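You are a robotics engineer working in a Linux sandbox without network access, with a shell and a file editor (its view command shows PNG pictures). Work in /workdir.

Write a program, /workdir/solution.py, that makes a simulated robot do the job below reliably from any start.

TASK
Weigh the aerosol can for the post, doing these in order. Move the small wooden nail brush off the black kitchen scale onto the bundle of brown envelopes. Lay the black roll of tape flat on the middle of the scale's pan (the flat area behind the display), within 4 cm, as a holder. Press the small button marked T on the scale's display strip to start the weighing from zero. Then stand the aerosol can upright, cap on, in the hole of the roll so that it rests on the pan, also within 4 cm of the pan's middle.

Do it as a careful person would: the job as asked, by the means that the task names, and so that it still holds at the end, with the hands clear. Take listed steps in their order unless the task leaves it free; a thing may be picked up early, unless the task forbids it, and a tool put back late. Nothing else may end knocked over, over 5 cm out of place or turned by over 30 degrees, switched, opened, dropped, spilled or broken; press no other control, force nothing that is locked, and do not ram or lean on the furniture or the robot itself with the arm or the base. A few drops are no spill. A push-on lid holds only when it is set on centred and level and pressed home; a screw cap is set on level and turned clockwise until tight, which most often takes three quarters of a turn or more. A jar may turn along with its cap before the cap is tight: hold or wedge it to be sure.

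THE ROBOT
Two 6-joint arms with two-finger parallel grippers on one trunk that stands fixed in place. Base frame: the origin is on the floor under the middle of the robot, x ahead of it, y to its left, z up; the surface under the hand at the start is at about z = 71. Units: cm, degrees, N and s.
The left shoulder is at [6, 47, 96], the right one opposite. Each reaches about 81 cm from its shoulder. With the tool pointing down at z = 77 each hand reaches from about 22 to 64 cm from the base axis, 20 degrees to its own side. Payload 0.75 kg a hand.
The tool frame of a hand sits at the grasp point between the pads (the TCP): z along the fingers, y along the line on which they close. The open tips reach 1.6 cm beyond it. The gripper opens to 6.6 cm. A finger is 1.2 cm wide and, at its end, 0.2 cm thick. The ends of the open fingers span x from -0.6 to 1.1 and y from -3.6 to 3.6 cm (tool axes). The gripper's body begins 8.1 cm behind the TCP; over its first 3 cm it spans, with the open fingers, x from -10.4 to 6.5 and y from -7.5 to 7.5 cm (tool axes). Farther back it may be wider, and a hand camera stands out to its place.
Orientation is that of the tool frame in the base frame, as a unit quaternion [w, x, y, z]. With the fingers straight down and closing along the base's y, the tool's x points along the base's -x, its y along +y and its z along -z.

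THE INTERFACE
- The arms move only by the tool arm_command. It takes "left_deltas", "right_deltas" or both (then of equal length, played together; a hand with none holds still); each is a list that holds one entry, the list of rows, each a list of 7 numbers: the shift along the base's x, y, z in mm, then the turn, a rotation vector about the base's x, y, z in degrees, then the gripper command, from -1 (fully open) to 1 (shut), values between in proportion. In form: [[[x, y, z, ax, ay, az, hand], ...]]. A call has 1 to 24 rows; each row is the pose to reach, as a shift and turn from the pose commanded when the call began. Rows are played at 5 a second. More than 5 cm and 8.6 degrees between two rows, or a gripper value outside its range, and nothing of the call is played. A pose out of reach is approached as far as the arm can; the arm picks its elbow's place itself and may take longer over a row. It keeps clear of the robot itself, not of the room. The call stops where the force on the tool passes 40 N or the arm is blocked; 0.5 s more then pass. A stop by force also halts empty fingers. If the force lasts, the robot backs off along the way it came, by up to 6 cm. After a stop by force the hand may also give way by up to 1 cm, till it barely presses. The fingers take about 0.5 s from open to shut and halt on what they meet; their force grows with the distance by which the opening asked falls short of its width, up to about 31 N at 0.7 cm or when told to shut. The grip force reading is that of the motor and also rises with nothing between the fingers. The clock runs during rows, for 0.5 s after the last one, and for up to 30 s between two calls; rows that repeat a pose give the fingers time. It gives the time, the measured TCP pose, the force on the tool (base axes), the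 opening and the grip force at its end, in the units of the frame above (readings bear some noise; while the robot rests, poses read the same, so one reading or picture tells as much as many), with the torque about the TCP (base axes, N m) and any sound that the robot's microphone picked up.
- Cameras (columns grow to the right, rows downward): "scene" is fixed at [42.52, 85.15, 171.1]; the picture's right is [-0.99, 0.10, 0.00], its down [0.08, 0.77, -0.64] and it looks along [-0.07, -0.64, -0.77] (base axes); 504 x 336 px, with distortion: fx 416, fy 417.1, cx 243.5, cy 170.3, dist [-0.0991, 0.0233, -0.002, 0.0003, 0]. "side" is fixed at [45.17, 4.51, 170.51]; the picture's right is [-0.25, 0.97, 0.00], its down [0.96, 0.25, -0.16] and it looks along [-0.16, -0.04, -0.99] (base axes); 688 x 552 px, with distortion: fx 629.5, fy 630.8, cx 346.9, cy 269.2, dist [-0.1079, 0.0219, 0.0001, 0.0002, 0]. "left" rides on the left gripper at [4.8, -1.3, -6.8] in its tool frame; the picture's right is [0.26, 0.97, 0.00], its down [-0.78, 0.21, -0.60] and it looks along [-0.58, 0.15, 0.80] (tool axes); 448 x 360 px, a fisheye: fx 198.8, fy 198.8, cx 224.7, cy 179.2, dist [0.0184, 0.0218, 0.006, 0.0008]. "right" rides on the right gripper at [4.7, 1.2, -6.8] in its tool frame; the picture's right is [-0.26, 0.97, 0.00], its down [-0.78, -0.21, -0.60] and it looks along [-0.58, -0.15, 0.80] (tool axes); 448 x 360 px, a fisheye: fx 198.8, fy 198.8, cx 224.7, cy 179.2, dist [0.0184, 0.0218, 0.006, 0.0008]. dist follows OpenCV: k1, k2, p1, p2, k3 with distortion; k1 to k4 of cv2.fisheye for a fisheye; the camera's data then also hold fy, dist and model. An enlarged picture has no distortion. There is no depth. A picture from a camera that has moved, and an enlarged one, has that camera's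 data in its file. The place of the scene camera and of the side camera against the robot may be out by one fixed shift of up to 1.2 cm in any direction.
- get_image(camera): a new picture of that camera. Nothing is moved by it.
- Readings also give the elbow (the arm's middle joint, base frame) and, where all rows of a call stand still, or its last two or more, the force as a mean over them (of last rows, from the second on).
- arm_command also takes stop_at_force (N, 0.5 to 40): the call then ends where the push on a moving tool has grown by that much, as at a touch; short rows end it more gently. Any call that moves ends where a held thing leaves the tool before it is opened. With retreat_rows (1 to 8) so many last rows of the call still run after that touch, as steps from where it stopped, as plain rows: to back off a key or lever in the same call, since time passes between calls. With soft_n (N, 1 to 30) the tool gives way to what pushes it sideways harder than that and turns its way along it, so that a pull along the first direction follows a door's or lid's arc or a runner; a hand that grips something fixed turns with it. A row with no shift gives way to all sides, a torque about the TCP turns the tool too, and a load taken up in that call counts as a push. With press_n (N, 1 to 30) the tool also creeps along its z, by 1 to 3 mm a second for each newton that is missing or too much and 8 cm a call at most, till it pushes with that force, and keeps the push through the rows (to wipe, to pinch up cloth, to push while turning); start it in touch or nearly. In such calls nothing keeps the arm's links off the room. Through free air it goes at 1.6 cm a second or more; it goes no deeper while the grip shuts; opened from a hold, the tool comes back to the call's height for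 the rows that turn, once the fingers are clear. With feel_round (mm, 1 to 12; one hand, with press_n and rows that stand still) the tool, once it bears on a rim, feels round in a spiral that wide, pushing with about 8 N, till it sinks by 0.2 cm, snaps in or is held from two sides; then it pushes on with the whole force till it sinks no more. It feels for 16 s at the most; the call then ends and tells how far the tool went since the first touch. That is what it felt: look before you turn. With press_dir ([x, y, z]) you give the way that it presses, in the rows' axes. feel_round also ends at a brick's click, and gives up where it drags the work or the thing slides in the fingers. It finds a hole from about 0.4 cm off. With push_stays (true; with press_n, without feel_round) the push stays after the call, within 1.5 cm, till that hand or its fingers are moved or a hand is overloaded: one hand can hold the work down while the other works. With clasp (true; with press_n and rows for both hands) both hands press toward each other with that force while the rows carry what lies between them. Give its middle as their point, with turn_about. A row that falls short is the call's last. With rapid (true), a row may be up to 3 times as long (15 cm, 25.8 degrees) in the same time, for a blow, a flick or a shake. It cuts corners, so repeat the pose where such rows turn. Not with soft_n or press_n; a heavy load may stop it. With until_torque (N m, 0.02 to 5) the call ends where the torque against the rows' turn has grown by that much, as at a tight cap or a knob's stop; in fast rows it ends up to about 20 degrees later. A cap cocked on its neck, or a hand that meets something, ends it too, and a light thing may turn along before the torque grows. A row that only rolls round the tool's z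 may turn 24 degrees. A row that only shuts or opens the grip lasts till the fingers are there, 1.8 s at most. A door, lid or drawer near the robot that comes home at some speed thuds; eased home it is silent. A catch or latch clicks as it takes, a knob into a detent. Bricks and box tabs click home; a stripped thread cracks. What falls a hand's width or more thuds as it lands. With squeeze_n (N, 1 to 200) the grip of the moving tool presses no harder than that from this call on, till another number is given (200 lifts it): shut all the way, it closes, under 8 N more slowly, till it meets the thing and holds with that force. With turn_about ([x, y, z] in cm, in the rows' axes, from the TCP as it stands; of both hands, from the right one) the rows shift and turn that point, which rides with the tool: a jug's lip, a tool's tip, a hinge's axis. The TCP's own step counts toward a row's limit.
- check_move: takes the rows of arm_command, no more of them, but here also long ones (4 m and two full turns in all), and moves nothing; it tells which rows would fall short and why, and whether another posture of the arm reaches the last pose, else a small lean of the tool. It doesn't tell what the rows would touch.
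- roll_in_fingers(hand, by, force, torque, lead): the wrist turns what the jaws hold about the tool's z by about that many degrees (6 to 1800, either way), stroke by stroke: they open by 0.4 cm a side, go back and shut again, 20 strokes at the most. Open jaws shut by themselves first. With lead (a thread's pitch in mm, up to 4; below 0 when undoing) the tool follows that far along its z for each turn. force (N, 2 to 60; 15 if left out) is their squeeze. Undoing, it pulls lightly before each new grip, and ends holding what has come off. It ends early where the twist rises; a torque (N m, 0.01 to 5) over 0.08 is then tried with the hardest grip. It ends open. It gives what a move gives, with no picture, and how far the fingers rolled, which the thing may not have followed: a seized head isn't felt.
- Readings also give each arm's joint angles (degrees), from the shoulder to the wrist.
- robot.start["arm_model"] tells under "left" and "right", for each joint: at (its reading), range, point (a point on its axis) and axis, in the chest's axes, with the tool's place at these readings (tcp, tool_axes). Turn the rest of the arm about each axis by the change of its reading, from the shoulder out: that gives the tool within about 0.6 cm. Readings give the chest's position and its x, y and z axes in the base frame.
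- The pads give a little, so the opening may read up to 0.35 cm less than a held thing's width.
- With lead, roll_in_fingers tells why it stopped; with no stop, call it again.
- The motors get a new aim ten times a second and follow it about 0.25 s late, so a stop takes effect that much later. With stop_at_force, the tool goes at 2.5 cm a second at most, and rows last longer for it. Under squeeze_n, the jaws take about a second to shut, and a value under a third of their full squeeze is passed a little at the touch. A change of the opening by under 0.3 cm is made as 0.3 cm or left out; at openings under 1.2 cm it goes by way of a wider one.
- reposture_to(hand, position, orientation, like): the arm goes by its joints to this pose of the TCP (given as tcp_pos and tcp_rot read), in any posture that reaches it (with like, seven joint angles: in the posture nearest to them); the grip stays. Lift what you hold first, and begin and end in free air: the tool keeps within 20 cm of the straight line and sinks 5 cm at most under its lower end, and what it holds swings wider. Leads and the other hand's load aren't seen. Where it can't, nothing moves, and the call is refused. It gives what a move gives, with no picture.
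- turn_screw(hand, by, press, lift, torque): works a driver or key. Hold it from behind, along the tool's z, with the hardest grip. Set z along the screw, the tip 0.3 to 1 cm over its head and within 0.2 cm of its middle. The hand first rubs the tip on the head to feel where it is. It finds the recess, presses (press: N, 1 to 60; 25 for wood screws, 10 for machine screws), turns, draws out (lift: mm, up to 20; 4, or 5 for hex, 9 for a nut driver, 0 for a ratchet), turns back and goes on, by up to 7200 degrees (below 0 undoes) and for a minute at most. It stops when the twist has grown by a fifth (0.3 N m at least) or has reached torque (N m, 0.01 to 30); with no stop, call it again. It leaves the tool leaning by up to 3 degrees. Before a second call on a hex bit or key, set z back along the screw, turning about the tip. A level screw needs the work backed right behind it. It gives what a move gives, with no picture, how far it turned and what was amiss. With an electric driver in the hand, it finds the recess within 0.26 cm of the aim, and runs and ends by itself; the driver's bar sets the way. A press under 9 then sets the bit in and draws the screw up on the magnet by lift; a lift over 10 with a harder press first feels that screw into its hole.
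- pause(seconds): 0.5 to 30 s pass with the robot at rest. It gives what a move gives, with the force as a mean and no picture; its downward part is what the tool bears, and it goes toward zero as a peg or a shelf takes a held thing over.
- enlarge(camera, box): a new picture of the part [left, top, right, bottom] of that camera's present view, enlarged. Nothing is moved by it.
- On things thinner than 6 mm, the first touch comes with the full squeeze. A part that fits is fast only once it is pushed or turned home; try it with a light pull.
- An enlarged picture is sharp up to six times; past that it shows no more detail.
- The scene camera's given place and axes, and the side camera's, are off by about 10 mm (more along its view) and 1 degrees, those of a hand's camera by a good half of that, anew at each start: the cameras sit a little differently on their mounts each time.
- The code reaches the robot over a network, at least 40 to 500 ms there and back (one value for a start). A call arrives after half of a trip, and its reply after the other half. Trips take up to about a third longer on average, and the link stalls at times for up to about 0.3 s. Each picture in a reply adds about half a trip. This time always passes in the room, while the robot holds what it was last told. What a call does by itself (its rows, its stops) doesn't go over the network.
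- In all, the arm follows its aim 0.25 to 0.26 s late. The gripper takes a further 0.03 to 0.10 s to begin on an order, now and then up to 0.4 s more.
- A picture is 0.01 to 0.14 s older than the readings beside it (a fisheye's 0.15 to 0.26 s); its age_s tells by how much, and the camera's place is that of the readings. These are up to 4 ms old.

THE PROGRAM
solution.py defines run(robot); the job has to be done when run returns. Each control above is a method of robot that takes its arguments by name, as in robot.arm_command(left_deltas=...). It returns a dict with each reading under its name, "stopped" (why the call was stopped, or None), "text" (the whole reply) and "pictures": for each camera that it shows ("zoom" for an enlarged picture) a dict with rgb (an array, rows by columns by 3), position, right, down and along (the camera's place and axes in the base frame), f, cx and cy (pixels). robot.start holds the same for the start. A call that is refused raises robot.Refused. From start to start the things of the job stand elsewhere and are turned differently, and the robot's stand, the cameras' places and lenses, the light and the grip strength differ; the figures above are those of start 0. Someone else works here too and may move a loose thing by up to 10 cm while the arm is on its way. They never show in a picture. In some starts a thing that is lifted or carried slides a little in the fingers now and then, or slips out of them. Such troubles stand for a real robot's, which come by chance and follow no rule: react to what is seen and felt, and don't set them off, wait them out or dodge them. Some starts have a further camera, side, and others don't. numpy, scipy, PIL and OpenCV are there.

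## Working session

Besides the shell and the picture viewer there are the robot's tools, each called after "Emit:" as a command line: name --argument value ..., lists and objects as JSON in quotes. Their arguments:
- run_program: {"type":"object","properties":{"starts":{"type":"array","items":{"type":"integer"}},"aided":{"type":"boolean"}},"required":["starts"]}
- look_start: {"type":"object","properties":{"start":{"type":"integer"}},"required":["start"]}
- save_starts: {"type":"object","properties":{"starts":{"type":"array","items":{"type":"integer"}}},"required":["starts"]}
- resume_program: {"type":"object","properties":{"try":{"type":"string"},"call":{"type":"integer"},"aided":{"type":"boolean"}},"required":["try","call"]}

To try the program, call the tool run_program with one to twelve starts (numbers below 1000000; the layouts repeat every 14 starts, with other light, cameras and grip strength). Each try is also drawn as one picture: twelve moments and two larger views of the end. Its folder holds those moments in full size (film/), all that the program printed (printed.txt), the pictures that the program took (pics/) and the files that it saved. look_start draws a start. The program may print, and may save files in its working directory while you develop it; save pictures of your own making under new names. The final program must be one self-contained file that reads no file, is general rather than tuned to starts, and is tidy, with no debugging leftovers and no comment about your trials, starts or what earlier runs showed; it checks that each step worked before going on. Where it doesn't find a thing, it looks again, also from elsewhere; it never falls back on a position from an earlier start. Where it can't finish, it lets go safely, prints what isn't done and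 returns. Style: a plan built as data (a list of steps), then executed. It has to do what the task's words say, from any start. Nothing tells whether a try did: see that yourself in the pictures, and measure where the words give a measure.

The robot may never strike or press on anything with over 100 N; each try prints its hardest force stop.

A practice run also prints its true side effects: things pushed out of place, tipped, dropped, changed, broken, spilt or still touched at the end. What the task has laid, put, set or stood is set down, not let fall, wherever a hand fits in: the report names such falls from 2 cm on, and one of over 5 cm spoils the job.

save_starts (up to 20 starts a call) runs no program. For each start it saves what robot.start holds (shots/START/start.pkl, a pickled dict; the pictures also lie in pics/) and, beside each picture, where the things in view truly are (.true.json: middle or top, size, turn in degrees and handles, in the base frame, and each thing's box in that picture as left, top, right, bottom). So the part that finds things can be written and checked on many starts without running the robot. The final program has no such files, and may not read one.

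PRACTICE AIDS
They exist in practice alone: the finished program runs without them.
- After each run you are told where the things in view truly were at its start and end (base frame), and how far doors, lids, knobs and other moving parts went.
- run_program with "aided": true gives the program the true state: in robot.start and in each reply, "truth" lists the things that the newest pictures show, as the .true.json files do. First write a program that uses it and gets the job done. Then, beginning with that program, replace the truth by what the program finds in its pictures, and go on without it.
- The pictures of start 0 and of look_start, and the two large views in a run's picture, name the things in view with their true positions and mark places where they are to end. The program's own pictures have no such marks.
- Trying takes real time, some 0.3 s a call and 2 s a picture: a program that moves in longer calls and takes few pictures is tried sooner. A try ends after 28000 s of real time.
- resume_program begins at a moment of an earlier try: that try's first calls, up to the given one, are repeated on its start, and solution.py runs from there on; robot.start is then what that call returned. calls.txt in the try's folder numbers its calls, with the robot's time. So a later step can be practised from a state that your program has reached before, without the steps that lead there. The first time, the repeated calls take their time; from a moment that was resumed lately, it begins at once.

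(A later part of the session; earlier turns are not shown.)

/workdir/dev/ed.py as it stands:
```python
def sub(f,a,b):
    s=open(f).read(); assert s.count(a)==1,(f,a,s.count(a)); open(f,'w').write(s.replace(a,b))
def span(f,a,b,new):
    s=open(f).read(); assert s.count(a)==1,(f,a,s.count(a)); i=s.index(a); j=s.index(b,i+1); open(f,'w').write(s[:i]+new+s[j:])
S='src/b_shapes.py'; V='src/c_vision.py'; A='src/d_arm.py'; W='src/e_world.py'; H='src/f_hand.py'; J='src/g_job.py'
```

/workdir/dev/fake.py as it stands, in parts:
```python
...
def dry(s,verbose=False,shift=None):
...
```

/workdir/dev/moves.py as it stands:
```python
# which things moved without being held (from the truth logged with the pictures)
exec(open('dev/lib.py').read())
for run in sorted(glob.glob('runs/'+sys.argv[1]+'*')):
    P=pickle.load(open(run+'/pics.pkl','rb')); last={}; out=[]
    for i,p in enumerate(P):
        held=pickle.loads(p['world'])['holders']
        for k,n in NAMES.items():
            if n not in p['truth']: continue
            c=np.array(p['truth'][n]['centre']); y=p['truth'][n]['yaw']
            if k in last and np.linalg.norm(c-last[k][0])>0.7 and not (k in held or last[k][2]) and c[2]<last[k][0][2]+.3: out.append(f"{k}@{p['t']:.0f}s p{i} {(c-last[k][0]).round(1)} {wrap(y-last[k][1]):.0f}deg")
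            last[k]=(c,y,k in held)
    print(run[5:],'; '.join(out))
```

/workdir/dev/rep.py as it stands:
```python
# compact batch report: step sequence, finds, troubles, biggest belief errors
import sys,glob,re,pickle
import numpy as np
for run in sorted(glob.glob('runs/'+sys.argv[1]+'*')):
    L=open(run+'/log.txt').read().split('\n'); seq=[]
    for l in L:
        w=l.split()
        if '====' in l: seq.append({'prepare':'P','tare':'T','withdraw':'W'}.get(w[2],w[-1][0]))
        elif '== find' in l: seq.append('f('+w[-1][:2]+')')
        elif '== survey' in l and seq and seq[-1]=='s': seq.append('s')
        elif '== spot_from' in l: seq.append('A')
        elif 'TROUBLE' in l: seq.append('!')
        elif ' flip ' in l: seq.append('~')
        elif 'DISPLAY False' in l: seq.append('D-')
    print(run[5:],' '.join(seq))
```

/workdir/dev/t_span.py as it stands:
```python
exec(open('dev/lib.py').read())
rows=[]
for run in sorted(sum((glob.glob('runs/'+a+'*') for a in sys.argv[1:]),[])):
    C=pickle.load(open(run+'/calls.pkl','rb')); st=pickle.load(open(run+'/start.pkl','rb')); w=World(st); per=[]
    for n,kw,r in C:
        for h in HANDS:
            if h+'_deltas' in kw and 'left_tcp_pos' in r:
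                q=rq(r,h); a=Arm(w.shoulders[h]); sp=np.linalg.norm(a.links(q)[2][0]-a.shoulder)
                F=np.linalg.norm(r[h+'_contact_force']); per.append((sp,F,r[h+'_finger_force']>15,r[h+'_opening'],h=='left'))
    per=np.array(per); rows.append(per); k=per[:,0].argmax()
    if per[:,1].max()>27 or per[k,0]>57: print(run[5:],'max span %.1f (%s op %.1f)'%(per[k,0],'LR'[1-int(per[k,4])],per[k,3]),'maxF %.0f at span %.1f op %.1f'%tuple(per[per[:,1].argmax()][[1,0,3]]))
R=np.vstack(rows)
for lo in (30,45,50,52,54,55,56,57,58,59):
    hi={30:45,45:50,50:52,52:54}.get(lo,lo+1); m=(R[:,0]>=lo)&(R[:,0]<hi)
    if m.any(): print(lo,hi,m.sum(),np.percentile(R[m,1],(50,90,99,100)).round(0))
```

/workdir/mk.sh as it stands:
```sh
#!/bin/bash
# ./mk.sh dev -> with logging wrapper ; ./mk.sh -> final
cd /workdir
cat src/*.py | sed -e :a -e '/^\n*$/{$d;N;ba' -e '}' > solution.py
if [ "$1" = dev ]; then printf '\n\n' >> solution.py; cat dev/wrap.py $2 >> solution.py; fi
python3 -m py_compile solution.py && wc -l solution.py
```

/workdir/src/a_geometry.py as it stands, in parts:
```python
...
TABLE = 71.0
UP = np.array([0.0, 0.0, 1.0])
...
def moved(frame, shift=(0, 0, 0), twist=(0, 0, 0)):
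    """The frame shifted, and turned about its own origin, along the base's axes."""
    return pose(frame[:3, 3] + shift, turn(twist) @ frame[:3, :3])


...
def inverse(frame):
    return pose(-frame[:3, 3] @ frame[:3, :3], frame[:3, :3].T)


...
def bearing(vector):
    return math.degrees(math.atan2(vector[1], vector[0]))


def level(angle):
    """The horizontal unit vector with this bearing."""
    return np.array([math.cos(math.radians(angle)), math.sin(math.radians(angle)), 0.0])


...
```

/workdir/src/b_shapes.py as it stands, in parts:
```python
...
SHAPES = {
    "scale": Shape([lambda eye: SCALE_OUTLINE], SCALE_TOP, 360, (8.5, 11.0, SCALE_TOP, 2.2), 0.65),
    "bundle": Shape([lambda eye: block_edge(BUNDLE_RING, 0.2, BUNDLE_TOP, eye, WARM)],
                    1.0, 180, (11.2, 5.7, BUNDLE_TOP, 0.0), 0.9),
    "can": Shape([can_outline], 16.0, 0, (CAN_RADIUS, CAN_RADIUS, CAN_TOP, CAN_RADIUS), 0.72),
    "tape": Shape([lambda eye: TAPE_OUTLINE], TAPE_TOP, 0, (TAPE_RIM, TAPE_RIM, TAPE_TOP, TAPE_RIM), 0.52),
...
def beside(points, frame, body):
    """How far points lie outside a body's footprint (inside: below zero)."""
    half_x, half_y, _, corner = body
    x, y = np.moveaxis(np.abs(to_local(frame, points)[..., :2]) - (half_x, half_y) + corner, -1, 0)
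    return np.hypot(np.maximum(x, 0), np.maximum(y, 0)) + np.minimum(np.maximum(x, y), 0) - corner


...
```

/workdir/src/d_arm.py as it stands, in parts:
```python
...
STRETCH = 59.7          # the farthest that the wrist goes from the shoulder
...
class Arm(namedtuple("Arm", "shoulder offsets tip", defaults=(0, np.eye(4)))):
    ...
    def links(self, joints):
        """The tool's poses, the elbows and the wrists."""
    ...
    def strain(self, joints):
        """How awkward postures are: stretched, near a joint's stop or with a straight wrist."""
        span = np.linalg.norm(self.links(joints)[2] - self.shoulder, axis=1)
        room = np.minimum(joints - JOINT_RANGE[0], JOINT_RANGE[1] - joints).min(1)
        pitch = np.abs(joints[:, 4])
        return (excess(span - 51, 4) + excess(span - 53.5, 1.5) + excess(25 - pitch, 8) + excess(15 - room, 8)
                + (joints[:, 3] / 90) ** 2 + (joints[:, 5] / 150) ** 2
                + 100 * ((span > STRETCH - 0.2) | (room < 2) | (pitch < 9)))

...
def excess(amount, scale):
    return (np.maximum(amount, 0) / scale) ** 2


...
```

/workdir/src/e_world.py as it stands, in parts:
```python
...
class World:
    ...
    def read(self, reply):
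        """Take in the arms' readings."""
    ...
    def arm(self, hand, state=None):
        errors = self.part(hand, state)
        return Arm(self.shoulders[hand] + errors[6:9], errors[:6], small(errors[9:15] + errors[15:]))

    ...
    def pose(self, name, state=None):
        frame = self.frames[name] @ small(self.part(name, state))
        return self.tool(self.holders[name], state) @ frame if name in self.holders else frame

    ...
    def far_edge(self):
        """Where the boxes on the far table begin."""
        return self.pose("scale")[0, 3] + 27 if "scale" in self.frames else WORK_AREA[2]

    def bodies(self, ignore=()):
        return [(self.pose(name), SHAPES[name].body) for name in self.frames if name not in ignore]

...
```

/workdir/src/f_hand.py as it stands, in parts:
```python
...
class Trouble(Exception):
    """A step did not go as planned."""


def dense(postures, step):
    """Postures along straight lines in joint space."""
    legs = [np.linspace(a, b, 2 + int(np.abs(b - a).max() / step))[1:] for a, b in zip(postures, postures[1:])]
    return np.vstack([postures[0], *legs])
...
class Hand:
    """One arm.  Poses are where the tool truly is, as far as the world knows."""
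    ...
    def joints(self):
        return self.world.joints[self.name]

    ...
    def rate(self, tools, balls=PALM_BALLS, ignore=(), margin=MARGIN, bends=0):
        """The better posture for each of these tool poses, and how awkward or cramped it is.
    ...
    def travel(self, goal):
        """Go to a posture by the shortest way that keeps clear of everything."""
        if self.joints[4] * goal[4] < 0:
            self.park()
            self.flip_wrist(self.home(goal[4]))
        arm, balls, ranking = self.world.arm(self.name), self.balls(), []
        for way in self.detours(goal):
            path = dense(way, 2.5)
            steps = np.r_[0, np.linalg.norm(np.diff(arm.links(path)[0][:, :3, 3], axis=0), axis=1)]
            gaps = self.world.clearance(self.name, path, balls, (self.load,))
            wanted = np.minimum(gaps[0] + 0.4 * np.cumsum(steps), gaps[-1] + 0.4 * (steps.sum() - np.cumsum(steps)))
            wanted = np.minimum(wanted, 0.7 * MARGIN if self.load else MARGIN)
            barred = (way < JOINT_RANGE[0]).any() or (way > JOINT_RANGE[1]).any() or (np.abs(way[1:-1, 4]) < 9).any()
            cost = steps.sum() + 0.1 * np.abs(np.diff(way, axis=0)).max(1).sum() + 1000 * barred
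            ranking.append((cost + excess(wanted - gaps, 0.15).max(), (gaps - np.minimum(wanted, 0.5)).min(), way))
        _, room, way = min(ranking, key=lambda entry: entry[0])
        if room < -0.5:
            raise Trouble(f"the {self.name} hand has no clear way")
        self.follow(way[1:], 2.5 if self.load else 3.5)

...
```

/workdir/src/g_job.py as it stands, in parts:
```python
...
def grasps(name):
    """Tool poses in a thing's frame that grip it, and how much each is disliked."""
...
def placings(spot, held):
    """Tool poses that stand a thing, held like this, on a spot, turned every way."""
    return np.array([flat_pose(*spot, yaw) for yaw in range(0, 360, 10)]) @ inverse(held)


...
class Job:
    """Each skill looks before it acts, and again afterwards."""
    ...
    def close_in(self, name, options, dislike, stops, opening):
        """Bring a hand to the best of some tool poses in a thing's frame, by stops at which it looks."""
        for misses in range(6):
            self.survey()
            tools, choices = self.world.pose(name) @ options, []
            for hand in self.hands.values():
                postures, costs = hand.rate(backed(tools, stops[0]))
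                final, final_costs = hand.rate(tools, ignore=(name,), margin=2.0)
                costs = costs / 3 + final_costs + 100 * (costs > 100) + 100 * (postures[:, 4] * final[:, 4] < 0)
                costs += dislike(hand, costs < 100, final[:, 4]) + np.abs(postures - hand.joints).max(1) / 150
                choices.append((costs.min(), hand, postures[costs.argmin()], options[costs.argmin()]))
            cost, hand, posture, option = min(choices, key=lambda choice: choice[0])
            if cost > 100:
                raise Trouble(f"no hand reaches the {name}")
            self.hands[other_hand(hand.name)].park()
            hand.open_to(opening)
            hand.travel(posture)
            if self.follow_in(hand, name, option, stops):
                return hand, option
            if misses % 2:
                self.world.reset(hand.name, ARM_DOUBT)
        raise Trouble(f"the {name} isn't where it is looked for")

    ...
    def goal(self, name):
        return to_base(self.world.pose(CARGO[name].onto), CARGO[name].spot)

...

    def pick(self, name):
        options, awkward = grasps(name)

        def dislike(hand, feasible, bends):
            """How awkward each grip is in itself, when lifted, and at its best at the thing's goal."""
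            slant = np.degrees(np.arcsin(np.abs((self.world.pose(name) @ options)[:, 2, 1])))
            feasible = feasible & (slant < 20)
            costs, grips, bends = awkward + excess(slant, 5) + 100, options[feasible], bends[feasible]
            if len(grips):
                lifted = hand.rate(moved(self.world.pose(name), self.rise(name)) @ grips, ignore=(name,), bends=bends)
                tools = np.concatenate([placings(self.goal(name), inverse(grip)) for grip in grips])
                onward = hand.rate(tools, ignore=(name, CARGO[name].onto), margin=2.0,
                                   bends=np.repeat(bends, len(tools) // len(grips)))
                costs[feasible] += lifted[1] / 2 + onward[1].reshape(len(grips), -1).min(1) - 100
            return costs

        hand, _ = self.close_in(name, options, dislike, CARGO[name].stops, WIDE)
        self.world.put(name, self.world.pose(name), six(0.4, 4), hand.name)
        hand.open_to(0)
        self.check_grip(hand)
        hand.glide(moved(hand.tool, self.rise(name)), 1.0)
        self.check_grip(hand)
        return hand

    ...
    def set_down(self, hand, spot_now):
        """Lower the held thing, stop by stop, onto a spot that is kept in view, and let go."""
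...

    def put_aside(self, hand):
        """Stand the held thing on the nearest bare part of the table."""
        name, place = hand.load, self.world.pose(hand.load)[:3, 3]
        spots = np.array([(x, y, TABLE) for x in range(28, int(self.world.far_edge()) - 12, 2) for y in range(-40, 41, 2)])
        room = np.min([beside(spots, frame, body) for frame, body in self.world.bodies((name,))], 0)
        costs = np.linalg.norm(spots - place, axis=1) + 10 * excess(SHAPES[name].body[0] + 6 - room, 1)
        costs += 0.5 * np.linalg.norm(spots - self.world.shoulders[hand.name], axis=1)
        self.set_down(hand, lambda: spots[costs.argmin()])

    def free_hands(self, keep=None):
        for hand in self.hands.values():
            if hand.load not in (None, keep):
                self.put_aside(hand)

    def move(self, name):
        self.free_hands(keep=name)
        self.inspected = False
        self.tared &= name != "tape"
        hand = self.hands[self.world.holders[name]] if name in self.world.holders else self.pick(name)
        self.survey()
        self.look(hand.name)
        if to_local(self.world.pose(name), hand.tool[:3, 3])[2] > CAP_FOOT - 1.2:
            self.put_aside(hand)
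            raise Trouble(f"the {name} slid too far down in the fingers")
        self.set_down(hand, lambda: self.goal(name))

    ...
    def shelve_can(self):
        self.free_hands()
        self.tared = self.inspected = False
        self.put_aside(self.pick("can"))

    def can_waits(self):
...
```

Emit:
run_program --starts '[52,53,55,59,62,66,67]' --aided true

```text
start 52: the program ran to its end; ended at 197 s after 132 calls; force stops 0; side effects: none; picture: runs/021_start52/film.png
truly, at the start (base frame, cm): nail brush middle [49.1, 9.3, 74.5], turned 46.0 degrees; bundle of envelopes middle [48.0, 30.0, 71.7], turned -166.0 degrees; duct tape middle [33.7, -21.2, 73.4], turned 57.0 degrees; kitchen scale pan top [43.8, 5.0, 72.8], turned -90.0 degrees; kitchen scale tare button middle [33.4, -0.5, 72.9], slid to -0.0 (shut 0.0, open 0.2); air freshener can middle [58.2, -3.6, 80.7], turned -173.0 degrees; lid middle [58.2, -3.6, 90.0], turned -173.0 degrees; kitchen scale middle [42.0, 5.0, 71.9], turned -90.0 degrees
truly, at the end (base frame, cm): nail brush middle [47.9, 30.0, 74.1], turned 89.0 degrees; bundle of envelopes middle [48.0, 30.0, 71.7], turned -166.0 degrees; duct tape middle [43.2, 4.8, 75.2], turned -31.0 degrees; kitchen scale pan top [43.8, 5.0, 72.8], turned -90.0 degrees; kitchen scale tare button middle [33.4, -0.5, 72.9], slid to -0.0 (shut 0.0, open 0.2); air freshener can middle [43.1, 5.0, 82.5], turned -155.0 degrees; lid middle [43.1, 5.0, 91.8], turned -155.0 degrees
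truly, parts that move: kitchen scale tare button slides from 0 (shut) to 2 (open) mm: -0 at the start, -0 to 1.9 on the way, -0 at the end; front short carton flap turns from 0 (shut) to 160 (open) degrees: -0 at the start, -0 to -0 on the way, -0 at the end; shoe box lid turns from 0 (shut) to 165 (open) degrees: -0 at the start, -0 to -0 on the way, -0 at the end; left long carton flap turns from 0 (shut) to 160 (open) degrees: 0 at the start, 0 to 0 on the way, 0 at the end; right long carton flap turns from 0 (shut) to 160 (open) degrees: 0 at the start, 0 to 0 on the way, 0 at the end
t 195.7 cpu 37 calls 132 pics 72 troubles 0

start 53: the program ran to its end; ended at 242 s after 137 calls; force stops 0; side effects: none; picture: runs/021_start53/film.png
truly, at the start (base frame, cm): nail brush middle [46.9, 0.3, 74.5], turned 8.0 degrees; bundle of envelopes middle [48.4, 32.6, 71.7], turned -124.0 degrees; duct tape middle [40.4, -29.3, 73.4], turned -27.0 degrees; kitchen scale pan top [48.8, -5.0, 72.8], turned -90.0 degrees; kitchen scale tare button middle [38.4, -10.5, 72.9], slid to -0.0 (shut 0.0, open 0.2); air freshener can middle [55.4, -22.4, 80.7], turned -36.0 degrees; lid middle [55.4, -22.4, 90.0], turned -36.0 degrees; kitchen scale middle [47.0, -5.0, 71.9], turned -90.0 degrees
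truly, at the end (base frame, cm): nail brush middle [48.6, 32.5, 74.1], turned 90.0 degrees; bundle of envelopes middle [48.4, 32.6, 71.7], turned -124.0 degrees; duct tape middle [49.1, -5.3, 75.2], turned -36.0 degrees; kitchen scale pan top [48.8, -5.0, 72.8], turned -90.0 degrees; kitchen scale tare button middle [38.4, -10.5, 72.9], slid to -0.0 (shut 0.0, open 0.2); air freshener can middle [49.1, -5.0, 82.5], turned -12.0 degrees
truly, parts that move: kitchen scale tare button slides from 0 (shut) to 2 (open) mm: -0 at the start, -0 to 2 on the way, -0 at the end; front short carton flap turns from 0 (shut) to 160 (open) degrees: -0 at the start, -0 to -0 on the way, -0 at the end; left long carton flap turns from 0 (shut) to 160 (open) degrees: 0 at the start, 0 to 0 on the way, 0 at the end
t 240.1 cpu 32 calls 137 pics 77 troubles 0

start 55: the program ran to its end; ended at 183 s after 136 calls; force stops 0; side effects: none; picture: runs/021_start55/film.png
truly, at the start (base frame, cm): nail brush middle [42.5, 2.6, 74.5], turned 94.0 degrees; bundle of envelopes middle [59.0, 32.4, 71.7], turned -12.0 degrees; duct tape middle [45.2, -20.4, 73.4], turned -56.0 degrees; kitchen scale pan top [48.8, 5.0, 72.8], turned -90.0 degrees; kitchen scale tare button middle [38.4, -0.5, 72.9], slid to -0.0 (shut 0.0, open 0.2); air freshener can middle [60.7, -18.3, 80.7], turned -110.0 degrees; lid middle [60.7, -18.3, 90.0], turned -110.0 degrees; kitchen scale middle [47.0, 5.0, 71.9], turned -90.0 degrees
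truly, at the end (base frame, cm): nail brush middle [59.1, 32.4, 74.1], turned 150.0 degrees; bundle of envelopes middle [59.0, 32.4, 71.7], turned -12.0 degrees; duct tape middle [48.6, 4.8, 75.2], turned 50.0 degrees; kitchen scale pan top [48.8, 5.0, 72.8], turned -90.0 degrees; kitchen scale tare button middle [38.4, -0.5, 72.9], slid to -0.0 (shut 0.0, open 0.2); air freshener can middle [48.8, 5.0, 82.5], turned -94.0 degrees; lid middle [48.8, 5.0, 91.8], turned -94.0 degrees
truly, parts that move: kitchen scale tare button slides from 0 (shut) to 2 (open) mm: -0 at the start, -0 to 2 on the way, -0 at the end; shoe box lid turns from 0 (shut) to 165 (open) degrees: -0 at the start, -0 to -0 on the way, -0 at the end; front short carton flap turns from 0 (shut) to 160 (open) degrees: -0 at the start, -0 to -0 on the way, -0 at the end; left long carton flap turns from 0 (shut) to 160 (open) degrees: 0 at the start, 0 to 0 on the way, 0 at the end; right long carton flap turns from 0 (shut) to 160 (open) degrees: 0 at the start, 0 to 0 on the way, 0 at the end
t 182.7 cpu 28 calls 136 pics 72 troubles 0

start 59: the program ran to its end; ended at 261 s after 137 calls; force stops 0; side effects: none; picture: runs/021_start59/film.png
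truly, at the start (base frame, cm): nail brush middle [47.3, 6.7, 74.5], turned 18.0 degrees; bundle of envelopes middle [60.0, 30.1, 71.7], turned 178.0 degrees; duct tape middle [39.5, -22.8, 73.4], turned 126.0 degrees; kitchen scale pan top [48.8, 5.0, 72.8], turned -90.0 degrees; kitchen scale tare button middle [38.4, -0.5, 72.9], slid to -0.0 (shut 0.0, open 0.2); air freshener can middle [62.7, -19.8, 80.7], turned -17.0 degrees; lid middle [62.7, -19.8, 90.0], turned -17.0 degrees; kitchen scale middle [47.0, 5.0, 71.9], turned -90.0 degrees
truly, at the end (base frame, cm): nail brush middle [60.2, 30.0, 74.1], turned 11.0 degrees; bundle of envelopes middle [60.0, 30.1, 71.7], turned 178.0 degrees; duct tape middle [49.0, 4.6, 75.2], turned 52.0 degrees; kitchen scale pan top [48.8, 5.0, 72.8], turned -90.0 degrees; kitchen scale tare button middle [38.4, -0.5, 72.9], slid to -0.0 (shut 0.0, open 0.2); air freshener can middle [48.9, 4.9, 82.5], turned 12.0 degrees; lid middle [48.9, 4.9, 91.8], turned 12.0 degrees
truly, parts that move: kitchen scale tare button slides from 0 (shut) to 2 (open) mm: -0 at the start, -0 to 1 on the way, -0 at the end; shoe box lid turns from 0 (shut) to 165 (open) degrees: -0 at the start, -0 to -0 on the way, -0 at the end; front short carton flap turns from 0 (shut) to 160 (open) degrees: -0 at the start, -0 to -0 on the way, -0 at the end; left long carton flap turns from 0 (shut) to 160 (open) degrees: 0 at the start, 0 to 0 on the way, 0 at the end; right long carton flap turns from 0 (shut) to 160 (open) degrees: 0 at the start, 0 to 0 on the way, 0 at the end
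t 258.6 cpu 38 calls 137 pics 77 troubles 0

start 62: the program ran to its end; ended at 203 s after 134 calls; force stops 0; side effects: none; picture: runs/021_start62/film.png
truly, at the start (base frame, cm): nail brush middle [47.4, 9.7, 74.5], turned -7.0 degrees; bundle of envelopes middle [63.2, 28.8, 71.7], turned 59.0 degrees; duct tape middle [45.4, -16.5, 73.4], turned 50.0 degrees; kitchen scale pan top [48.8, 5.0, 72.8], turned -90.0 degrees; kitchen scale tare button middle [38.4, -0.5, 72.9], slid to -0.0 (shut 0.0, open 0.2); air freshener can middle [67.5, -17.7, 80.7], turned 9.0 degrees; kitchen scale middle [47.0, 5.0, 71.9], turned -90.0 degrees; lid middle [67.5, -17.7, 90.0], turned 9.0 degrees
truly, at the end (base frame, cm): nail brush middle [63.1, 28.9, 74.1], turned -20.0 degrees; bundle of envelopes middle [63.2, 28.8, 71.7], turned 59.0 degrees; duct tape middle [49.2, 5.1, 75.2], turned -10.0 degrees; kitchen scale pan top [48.8, 5.0, 72.8], turned -90.0 degrees; kitchen scale tare button middle [38.4, -0.5, 72.9], slid to -0.0 (shut 0.0, open 0.2); air freshener can middle [49.0, 5.2, 82.5], turned 35.0 degrees; lid middle [49.0, 5.2, 91.8], turned 35.0 degrees
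truly, parts that move: kitchen scale tare button slides from 0 (shut) to 2 (open) mm: -0 at the start, -0 to 1.2 on the way, -0 at the end; shoe box lid turns from 0 (shut) to 165 (open) degrees: -0 at the start, -0 to -0 on the way, -0 at the end; front short carton flap turns from 0 (shut) to 160 (open) degrees: -0 at the start, -0 to -0 on the way, -0 at the end; left long carton flap turns from 0 (shut) to 160 (open) degrees: 0 at the start, 0 to 0 on the way, 0 at the end; right long carton flap turns from 0 (shut) to 160 (open) degrees: 0 at the start, 0 to 0 on the way, 0 at the end
t 202.0 cpu 30 calls 134 pics 72 troubles 0

start 66: the program ran to its end; ended at 238 s after 132 calls; force stops 0; side effects: none; picture: runs/021_start66/film.png
truly, at the start (base frame, cm): nail brush middle [49.1, 9.3, 74.5], turned 46.0 degrees; bundle of envelopes middle [48.0, 30.0, 71.7], turned -166.0 degrees; duct tape middle [33.7, -21.2, 73.4], turned 58.0 degrees; kitchen scale pan top [43.8, 5.0, 72.8], turned -90.0 degrees; kitchen scale tare button middle [33.4, -0.5, 72.9], slid to -0.0 (shut 0.0, open 0.2); air freshener can middle [58.2, -3.6, 80.7], turned -173.0 degrees; lid middle [58.2, -3.6, 90.0], turned -173.0 degrees; kitchen scale middle [42.0, 5.0, 71.9], turned -90.0 degrees
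truly, at the end (base frame, cm): nail brush middle [48.1, 30.0, 74.1], turned 88.0 degrees; bundle of envelopes middle [48.0, 30.0, 71.7], turned -166.0 degrees; duct tape middle [43.3, 4.9, 75.2], turned -20.0 degrees; kitchen scale pan top [43.8, 5.0, 72.8], turned -90.0 degrees; kitchen scale tare button middle [33.4, -0.5, 72.9], slid to -0.0 (shut 0.0, open 0.2); air freshener can middle [43.3, 5.2, 82.5], turned -162.0 degrees; lid middle [43.3, 5.2, 91.8], turned -162.0 degrees
truly, parts that move: kitchen scale tare button slides from 0 (shut) to 2 (open) mm: -0 at the start, -0 to 2 on the way, -0 at the end; front short carton flap turns from 0 (shut) to 160 (open) degrees: -0 at the start, -0 to -0 on the way, -0 at the end; shoe box lid turns from 0 (shut) to 165 (open) degrees: -0 at the start, -0 to -0 on the way, -0 at the end; left long carton flap turns from 0 (shut) to 160 (open) degrees: 0 at the start, 0 to 0 on the way, 0 at the end; right long carton flap turns from 0 (shut) to 160 (open) degrees: 0 at the start, 0 to 0 on the way, 0 at the end
t 236.2 cpu 31 calls 132 pics 72 troubles 0

start 67: the program ran to its end; ended at 225 s after 139 calls; force stops 0; side effects: none; picture: runs/021_start67/film.png
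truly, at the start (base frame, cm): nail brush middle [46.9, 0.3, 74.5], turned 8.0 degrees; bundle of envelopes middle [48.4, 32.6, 71.7], turned -124.0 degrees; duct tape middle [40.4, -29.3, 73.4], turned -27.0 degrees; kitchen scale pan top [48.8, -5.0, 72.8], turned -90.0 degrees; kitchen scale tare button middle [38.4, -10.5, 72.9], slid to -0.0 (shut 0.0, open 0.2); air freshener can middle [55.4, -22.4, 80.7], turned -36.0 degrees; lid middle [55.4, -22.4, 90.0], turned -36.0 degrees; kitchen scale middle [47.0, -5.0, 71.9], turned -90.0 degrees
truly, at the end (base frame, cm): nail brush middle [48.5, 32.5, 74.1], turned 98.0 degrees; bundle of envelopes middle [48.4, 32.6, 71.7], turned -124.0 degrees; duct tape middle [48.4, -4.9, 75.2], turned -60.0 degrees; kitchen scale pan top [48.8, -5.0, 72.8], turned -90.0 degrees; kitchen scale tare button middle [38.4, -10.5, 72.9], slid to -0.0 (shut 0.0, open 0.2); air freshener can middle [48.3, -4.7, 82.5], turned -18.0 degrees
truly, parts that move: kitchen scale tare button slides from 0 (shut) to 2 (open) mm: -0 at the start, -0 to 2 on the way, -0 at the end; left long carton flap turns from 0 (shut) to 160 (open) degrees: 0 at the start, 0 to 0 on the way, 0 at the end; front short carton flap turns from 0 (shut) to 160 (open) degrees: -0 at the start, -0 to -0 on the way, -0 at the end
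t 223.2 cpu 37 calls 139 pics 77 troubles 0
```

```bash
cd /workdir; python3 dev/t_span.py 021; python3 dev/rep.py 021; python3 dev/slides.py 021 | cut -c1-220; python3 dev/moves.py 021 | tail -8
```

```text
021_start66 max span 55.5 (R op 2.0) maxF 27 at span 55.5 op 2.0
021_start67 max span 58.1 (L op 3.6) maxF 31 at span 58.0 op 6.6
30 45 170 [11. 16. 21. 24.]
45 50 114 [16. 21. 24. 24.]
50 52 57 [18. 23. 23. 23.]
52 54 47 [18. 24. 26. 26.]
54 55 9 [16. 22. 23. 24.]
55 56 16 [11. 25. 27. 27.]
56 57 3 [25. 27. 28. 28.]
58 59 3 [18. 28. 30. 31.]
021_start52 P b t T c ~ i
021_start53 P b t T c ~ i
021_start55 P b t T c ~ i
021_start59 P b t T c ~ i
021_start62 P b t T c ~ i
021_start66 P b t T c ~ i
021_start67 P b t T c ~ i
021_start52 tape#61 t+10 [-0.5  0.7  0.7] tilt 3->4; tape#63 t+13 [-0.1  0.   0. ] tilt 4->0
021_start53 brush#37 t+11 [-0. -0.  0.] tilt 6->2; tape#67 t+12 [-0.4  0.6  0.2] tilt 0->1; can#112 t+11 [-0.2  0.5 -0.1] tilt 1->0
021_start55 
021_start59 tape#67 t+12 [ 0.3 -0.4 -0.6] tilt 3->3
021_start62 tape#65 t+10 [ 0.6 -0.3 -0.2] tilt 0->1
021_start66 tape#61 t+12 [-0.4  1.   0.4] tilt 0->7; tape#63 t+15 [ 0.1 -0.  -0.2] tilt 7->1
021_start67 brush#44 t+11 [ 0.1  0.  -0. ] tilt 1->5; tape#68 t+11 [-0.7  0.6  0.2] tilt 0->2
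021_start52 
021_start53 tape@85s p25 [6.4 0.3 0. ] 0deg
021_start55 
021_start59 tape@90s p25 [3.9 6.6 0. ] 0deg
021_start62 
021_start66 
021_start67 brush@36s p12 [-3.5 -8.1  0. ] 1deg
```

```bash
cd /workdir; cat dev/moves.py | head -14; for p in 00 01 02; do python3 dev/moves.py $p 2>/dev/null | awk 'NF>1' | cut -c1-150; done
```

```text
# which things moved without being held (from the truth logged with the pictures)
exec(open('dev/lib.py').read())
for run in sorted(glob.glob('runs/'+sys.argv[1]+'*')):
    P=pickle.load(open(run+'/pics.pkl','rb')); last={}; out=[]
    for i,p in enumerate(P):
        held=pickle.loads(p['world'])['holders']
        for k,n in NAMES.items():
            if n not in p['truth']: continue
            c=np.array(p['truth'][n]['centre']); y=p['truth'][n]['yaw']
            if k in last and np.linalg.norm(c-last[k][0])>0.7 and not (k in held or last[k][2]) and c[2]<last[k][0][2]+.3: out.append(f"{k}@{p['t']:.0f}s p{i} {(c-last[k][0]).round(1)} {wrap(y-last[k][1]):.0f}deg")
            last[k]=(c,y,k in held)
    print(run[5:],'; '.join(out))
011_start16 tape@147s p56 [-5.8  2.5  0. ] 3deg
011_start18 bundle@138s p54 [ 0.5 -0.8  0. ] 0deg
011_start22 tape@65s p26 [1.2 5.9 0. ] -1deg; tape@65s p27 [0.6 2.5 0. ] 1deg
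011_start23 scale@86s p33 [0.2 1.1 0. ] -6deg
013_start16 tape@64s p25 [4.9 5.7 0. ] 3deg
013_start34 brush@32s p15 [-4.8 -4.4  0. ] 0deg
014_start40 brush@34s p15 [5.5 1.9 0. ] 5deg
014_start44 tape@75s p25 [-5.9  5.4  0. ] 0deg
016_start10 brush@35s p12 [-5.6 -3.2  0. ] 0deg
016_start11 brush@29s p10 [-2.7 -6.1  0. ] -7deg
016_start12 brush@32s p12 [6.2 3.  0. ] 9deg
016_start3 brush@30s p10 [ 0. -6.  0.] 8deg
016_start5 brush@27s p10 [7.7 5.  0. ] -12deg
016_start9 tape@64s p22 [-8.8 -4.3  0. ] -5deg
018_start2 tape@168s p56 [-3.4  4.   0. ] -7deg
018_start5 tape@157s p56 [-3.7  3.6  0. ] 4deg
018_start8 brush@27s p12 [-1.2 -5.4  0. ] -1deg
019_start5 tape@156s p56 [-1.2  2.6  0. ] -11deg
020_start3 tape@73s p25 [9.  3.3 0. ] 1deg; can@235s p83 [-1.  -1.2  0. ] -180deg; can@255s p90 [ 0.9  1.4 -0.1] -180deg; can@281s p98 [ 0.4  0.7 -0.1
020_start5 brush@28s p12 [7.2 3.1 0. ] 5deg; tape@158s p61 [-1.3  2.6  0. ] -9deg
020_start8 brush@27s p12 [-5.5  3.5  0. ] 3deg
021_start53 tape@85s p25 [6.4 0.3 0. ] 0deg
021_start59 tape@90s p25 [3.9 6.6 0. ] 0deg
021_start67 brush@36s p12 [-3.5 -8.1  0. ] 1deg
```

```bash
cd /workdir; cat > dev/t_mc.py <<'E'
# Monte Carlo of the planner with one thing moved
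src=open('dev/fake.py').read().split("if __name__")[0]; exec(src)
from multiprocessing import Pool
import re
what=sys.argv[1]; N=int(sys.argv[2])
def one(a):
    s,seed=a; rng=np.random.default_rng(seed*100+s); info={}
    def shift(TP):
        for _ in range(500):
            d=level(rng.uniform(0,360))*rng.uniform(5.5,10); f=moved(TP[what],d,UP*rng.uniform(-12,12)); p=f[:3,3]; B=SHAPES[what].body
            if what=='brush': ok=beside(p,TP['scale'],SHAPES['scale'].body)<-2
            else: ok=all(beside(p,TP[o],SHAPES[o].body)>B[0]+.5 for o in SHAPES if o!=what) and 19+B[0]<p[0]<TP['scale'][0,3]+27-B[0]
            if ok: TP[what]=f; info['p']=p[:2].round(1); info['y']=round(bearing(f[:3,0])); return
    r=dry(s,shift=shift); return s,info,r
R=Pool(2).map(one,[(s,k) for s in range(14) for k in range(N)],chunksize=1); bad=0
for s,info,r in R:
    sp=max(map(int,re.findall(r'sp (\d+)',r)),default=0); g=min(map(float,re.findall(r' g (-?[\d.]+)',r)),default=0)
    if '| pa' not in r or sp>=58 or g<0.8: bad+='| pa' not in r; print(s,info.get('p'),info.get('y'),r[:125])
print(what,len(R),'failed',bad)
E
timeout 570 python3 dev/t_mc.py brush 8
```

```text
9 [50.9 -8. ] -175 | brush no hand reaches the brush
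10 [47.6  0.9] 44 | br g 2.3 sp 58 p 74 | ta g 2.3 sp 54 p 60 | ta g 4.8 sp 52 p 0 | ca g 1.9 sp 49 p 16 | pa g 9.7 sp 39 p 0 
10 [48.1  1. ] 51 | br g 2.1 sp 58 p 67 | ta g 2.3 sp 54 p 60 | ta g 4.8 sp 52 p 0 | ca g 1.9 sp 49 p 16 | pa g 9.7 sp 39 p 0 
11 [42.6 -5.1] 20 | br g 2.8 sp 58 p 49 | ta g 3.3 sp 54 p 78 | ta g 4.2 sp 53 p 0 | ca g 1.9 sp 51 p 16 | pa g 10.2 sp 51 p 0 
11 [45.  -5.5] 15 | br g 4.5 sp 59 p 58 | ta g 3.3 sp 54 p 78 | ta g 4.2 sp 53 p 0 | ca g 1.9 sp 51 p 16 | pa g 10.2 sp 51 p 0 
11 [47.  -9.2] 6 | brush no hand reaches the brush
11 [45.  -8.6] 4 | brush no hand reaches the brush
brush 112 failed 3
```

```bash
cd /workdir; cat > /tmp/e5.py <<'E'
exec(open('dev/ed.py').read())
sub(H,'''    """A step did not go as planned."""
''','''    """A step did not go as planned."""


class OutOfReach(Trouble):
    """No hand can take a thing and bring it to its place."""
''')
sub(A,'(span > STRETCH - 0.2)','(span > STRETCH - 1.7)')
sub(J,'raise Trouble(f"no hand reaches the {name}")','raise OutOfReach(f"no hand reaches the {name}")')
sub(J,'''    def pick(self, name):
        options, awkward = grasps(name)
''','''    def pick(self, name, spot):
        """Take a thing with a grip that also suits the spot to which it is to go."""
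        options, awkward = grasps(name)
''')
sub(J,"at its best at the thing's goal.","at its best on the spot.")
sub(J,'placings(self.goal(name), inverse(grip))','placings(spot, inverse(grip))')
span(J,'    def put_aside(self, hand):','    def free_hands(','''    def bare_spot(self, name, near):
        """The place on the table that is nearest to a point and has room for a thing."""
        spots = np.array([(x, y, TABLE) for x in range(28, int(self.world.far_edge()) - 12, 2)
                          for y in range(-40, 41, 2)])
        room = np.min([beside(spots, frame, body) for frame, body in self.world.bodies((name,))], 0)
        costs = np.linalg.norm((spots - near)[:, :2], axis=1) + 10 * excess(SHAPES[name].body[0] + 6 - room, 1)
        return spots[costs.argmin()]

    def put_aside(self, hand):
        near = 0.9 * self.world.pose(hand.load)[:3, 3] + 0.1 * self.world.shoulders[hand.name]
        spot = self.bare_spot(hand.load, near)
        self.set_down(hand, lambda: spot)

    def shift(self, name, near):
        """Move a thing to a bare part of the table."""
        spot = self.bare_spot(name, near)
        self.set_down(self.pick(name, spot), lambda: spot)

    def fetch(self, name):
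        """Get a thing into a hand that reaches its goal, if need be by way of the other hand."""
        if name in self.world.holders:
            return self.hands[self.world.holders[name]]
        try:
            return self.pick(name, self.goal(name))
        except OutOfReach:
            self.shift(name, 0.4 * self.goal(name))
            return self.pick(name, self.goal(name))

''')
sub(J,'''        hand = self.hands[self.world.holders[name]] if name in self.world.holders else self.pick(name)
''','''        hand = self.fetch(name)
''')
sub(J,'''        self.put_aside(self.pick("can"))
''','''        self.shift("can", self.world.pose("can")[:3, 3] * (0.85, 1, 1))
''')
E
python3 /tmp/e5.py; timeout 570 python3 dev/t_mc.py brush 8
```

```text
10 [47.6  0.9] 44 | br g 2.3 sp 58 p 74 | ta g 2.3 sp 54 p 60 | ta g 4.8 sp 52 p 0 | ca g 1.9 sp 49 p 16 | pa g 9.7 sp 39 p 0 
10 [48.1  1. ] 51 | br g 2.1 sp 58 p 67 | ta g 2.3 sp 54 p 60 | ta g 4.8 sp 52 p 0 | ca g 1.9 sp 49 p 16 | pa g 9.7 sp 39 p 0 
11 [42.6 -5.1] 20 | br g 2.8 sp 58 p 49 | ta g 3.3 sp 54 p 78 | ta g 4.2 sp 53 p 0 | ca g 1.9 sp 51 p 16 | pa g 10.2 sp 51 p 0 
brush 112 failed 0
```

```bash
cd /workdir; (timeout 280 python3 dev/t_mc.py tape 6; timeout 280 python3 dev/t_mc.py can 4) | cut -c1-150
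cat > dev/f_relay.py <<'E'
_p0=Job.pick; _N={'n':0}
def _pick(job,name,spot):
    _N['n']+=1
    if _N['n']==1: raise OutOfReach('test fault')
    if _N['n']>2: return _p0(job,name,spot)
    L=job.hands['left']; L.rate=lambda *a,**k:(lambda r:(r[0],r[1]+200))(Hand.rate(L,*a,**k))
    try: return _p0(job,name,spot)
    finally: del L.rate
Job.pick=_pick
E
./mk.sh dev dev/f_relay.py
```

```text
8 [ 40.3 -37.8] -24 | br g 2.8 sp 52 p 60 | ta g 2.6 sp 58 p 78 | ta g 3.9 sp 53 p 0 | ca g 1.9 sp 50 p 16 | pa g 9.3 sp 42 p 0 
8 [ 32.  -38.5] -7 | br g 2.8 sp 52 p 60 | ta g 3.4 sp 58 p 78 | ta g 4.3 sp 53 p 0 | ca g 1.9 sp 50 p 16 | pa g 9.3 sp 42 p 0 
13 [ 40.3 -15.9] -55 | br g 3.4 sp 52 p 70 | ta g 2.0 sp 60 p 48 | ta g 5.8 sp 52 p 0 | ca g 1.9 sp 51 p 16 | pa g 10.3 sp 43 p 0 
tape 84 failed 0
8 [ 41.9 -18.7] -4 | br g 2.8 sp 52 p 60 | ta g 2.6 sp 58 p 78 | ta g 2.7 sp 53 p 0 | ca g 1.9 sp 51 p 16 | pa g 8.7 sp 42 p 0 
can 56 failed 0
1585 solution.py
```

```bash
cd /workdir; cat > /tmp/e6.py <<'E'
exec(open('dev/ed.py').read())
sub(H,'''            steps = np.r_[0, np.linalg.norm(np.diff(arm.links(path)[0][:, :3, 3], axis=0), axis=1)]
''','''            tools, _, wrists = arm.links(path)
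            steps = np.r_[0, np.linalg.norm(np.diff(tools[:, :3, 3], axis=0), axis=1)]
''')
sub(H,'''            ranking.append((cost + excess(wanted - gaps, 0.15).max(), (gaps - np.minimum(wanted, 0.5)).min(), way))
''','''            cost += excess(wanted - gaps, 0.15).max() + excess(np.linalg.norm(wrists - arm.shoulder, axis=1) - 54, 0.6).max()
            ranking.append((cost, (gaps - np.minimum(wanted, 0.5)).min(), way))
''')
E
python3 /tmp/e6.py; (timeout 380 python3 dev/t_mc.py tape 6) | cut -c1-150;  ./mk.sh dev dev/f_relay.py
```

```text
8 [ 40.3 -37.8] -24 | br g 2.8 sp 52 p 60 | ta g 2.6 sp 58 p 78 | ta g 3.9 sp 53 p 0 | ca g 1.9 sp 50 p 16 | pa g 9.3 sp 42 p 0 
tape 84 failed 0
1587 solution.py
```

Emit:
run_program --starts '[9,11]' --aided true

```text
start 9: the program ran to its end; ended at 243 s after 175 calls; force stops 0; side effects: none; picture: runs/022_start9/film.png
truly, at the start (base frame, cm): nail brush middle [49.4, 0.6, 74.5], turned 175.0 degrees; bundle of envelopes middle [41.3, 21.3, 71.7], turned -56.0 degrees; duct tape middle [32.6, -22.1, 73.4], turned -161.0 degrees; kitchen scale pan top [43.8, -5.0, 72.8], turned -90.0 degrees; kitchen scale tare button middle [33.4, -10.5, 72.9], slid to -0.0 (shut 0.0, open 0.2); air freshener can middle [47.1, -31.0, 80.7], turned 138.0 degrees; lid middle [47.1, -31.0, 90.0], turned 138.0 degrees; kitchen scale middle [42.0, -5.0, 71.9], turned -90.0 degrees; front short carton flap middle [77.5, -32.1, 85.5], turned to -0.0 degrees (shut 0.0, open 160.0)
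truly, at the end (base frame, cm): nail brush middle [41.5, 21.3, 74.1], turned -50.0 degrees; bundle of envelopes middle [41.3, 21.3, 71.7], turned -56.0 degrees; duct tape middle [43.8, -5.0, 75.2], turned -129.0 degrees; kitchen scale pan top [43.8, -5.0, 72.8], turned -90.0 degrees; kitchen scale tare button middle [33.4, -10.5, 72.9], slid to -0.0 (shut 0.0, open 0.2); air freshener can middle [44.0, -5.0, 82.5], turned 167.0 degrees
truly, parts that move: kitchen scale tare button slides from 0 (shut) to 2 (open) mm: -0 at the start, -0 to 1 on the way, -0 at the end; front short carton flap turns from 0 (shut) to 160 (open) degrees: -0 at the start, -0 to -0 on the way, -0 at the end; shoe box lid turns from 0 (shut) to 165 (open) degrees: -0 at the start, -0 to -0 on the way, -0 at the end
t 242.4 cpu 48 calls 175 pics 91 troubles 1

start 11: the program ran to its end; ended at 216 s after 155 calls; force stops 0; side effects: none; picture: runs/022_start11/film.png
truly, at the start (base frame, cm): nail brush middle [46.9, 0.3, 74.5], turned 8.0 degrees; bundle of envelopes middle [48.4, 32.6, 71.7], turned -124.0 degrees; duct tape middle [40.4, -29.3, 73.4], turned -26.0 degrees; kitchen scale pan top [48.8, -5.0, 72.8], turned -90.0 degrees; kitchen scale tare button middle [38.4, -10.5, 72.9], slid to -0.0 (shut 0.0, open 0.2); air freshener can middle [55.4, -22.4, 80.7], turned -36.0 degrees; lid middle [55.4, -22.4, 90.0], turned -36.0 degrees; kitchen scale middle [47.0, -5.0, 71.9], turned -90.0 degrees
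truly, at the end (base frame, cm): nail brush middle [48.2, 32.7, 74.1], turned 161.0 degrees; bundle of envelopes middle [48.5, 32.6, 71.7], turned -124.0 degrees; duct tape middle [48.8, -4.9, 75.2], turned 41.0 degrees; kitchen scale pan top [48.8, -5.0, 72.8], turned -90.0 degrees; kitchen scale tare button middle [38.4, -10.5, 72.9], slid to -0.0 (shut 0.0, open 0.2); air freshener can middle [48.8, -4.6, 82.5], turned -17.0 degrees
truly, parts that move: kitchen scale tare button slides from 0 (shut) to 2 (open) mm: -0 at the start, -0 to 1.3 on the way, -0 at the end; front short carton flap turns from 0 (shut) to 160 (open) degrees: -0 at the start, -0 to -0 on the way, -0 at the end; left long carton flap turns from 0 (shut) to 160 (open) degrees: 0 at the start, 0 to 0 on the way, 0 at the end
t 215.2 cpu 33 calls 155 pics 83 troubles 1
```

```bash
cd /workdir; cat > dev/f_drop2.py <<'E'
# lose brush and tape once each, part way through the carry
_c0=Job.carry; _cm0=Hand.command; _N={'armed':None,'done':{'can'}}
def _carry(job,hand,spot):
    _N['armed']= hand.load if hand.load not in _N['done'] else None
    _c0(job,hand,spot)
def _command(h,rows):
    if _N['armed'] and h.load==_N['armed'] and len(rows)>4:
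        _N['done'].add(_N['armed']); _N['armed']=None
        k=max(2,int(len(rows)*np.random.default_rng(int(abs(h.joints.sum())*1000)).uniform(.2,.6)))
        rr=[[*map(float,r),1.0] for r in rows[:k]]; rr[-1][6]=-0.4
        rr+=[[*map(float,r),-0.4] for r in rows[k:k+2]]
        h.robot.arm_command(**{h.name+'_deltas':[rr]})
        rep=h.robot.arm_command(**{h.name+'_deltas':[[[0,0,0,0,0,0,-0.4]]*3+[[0,0,20,0,0,0,-0.4]]*3+[[0,0,20,0,0,0,1.0]]*3]}); h.world.read(rep); h.slack=np.zeros(6)
        raise Trouble('test fault')
    _cm0(h,rows)
Job.carry=_carry; Hand.command=_command
E
./mk.sh dev dev/f_drop2.py
```

```text
1594 solution.py
```

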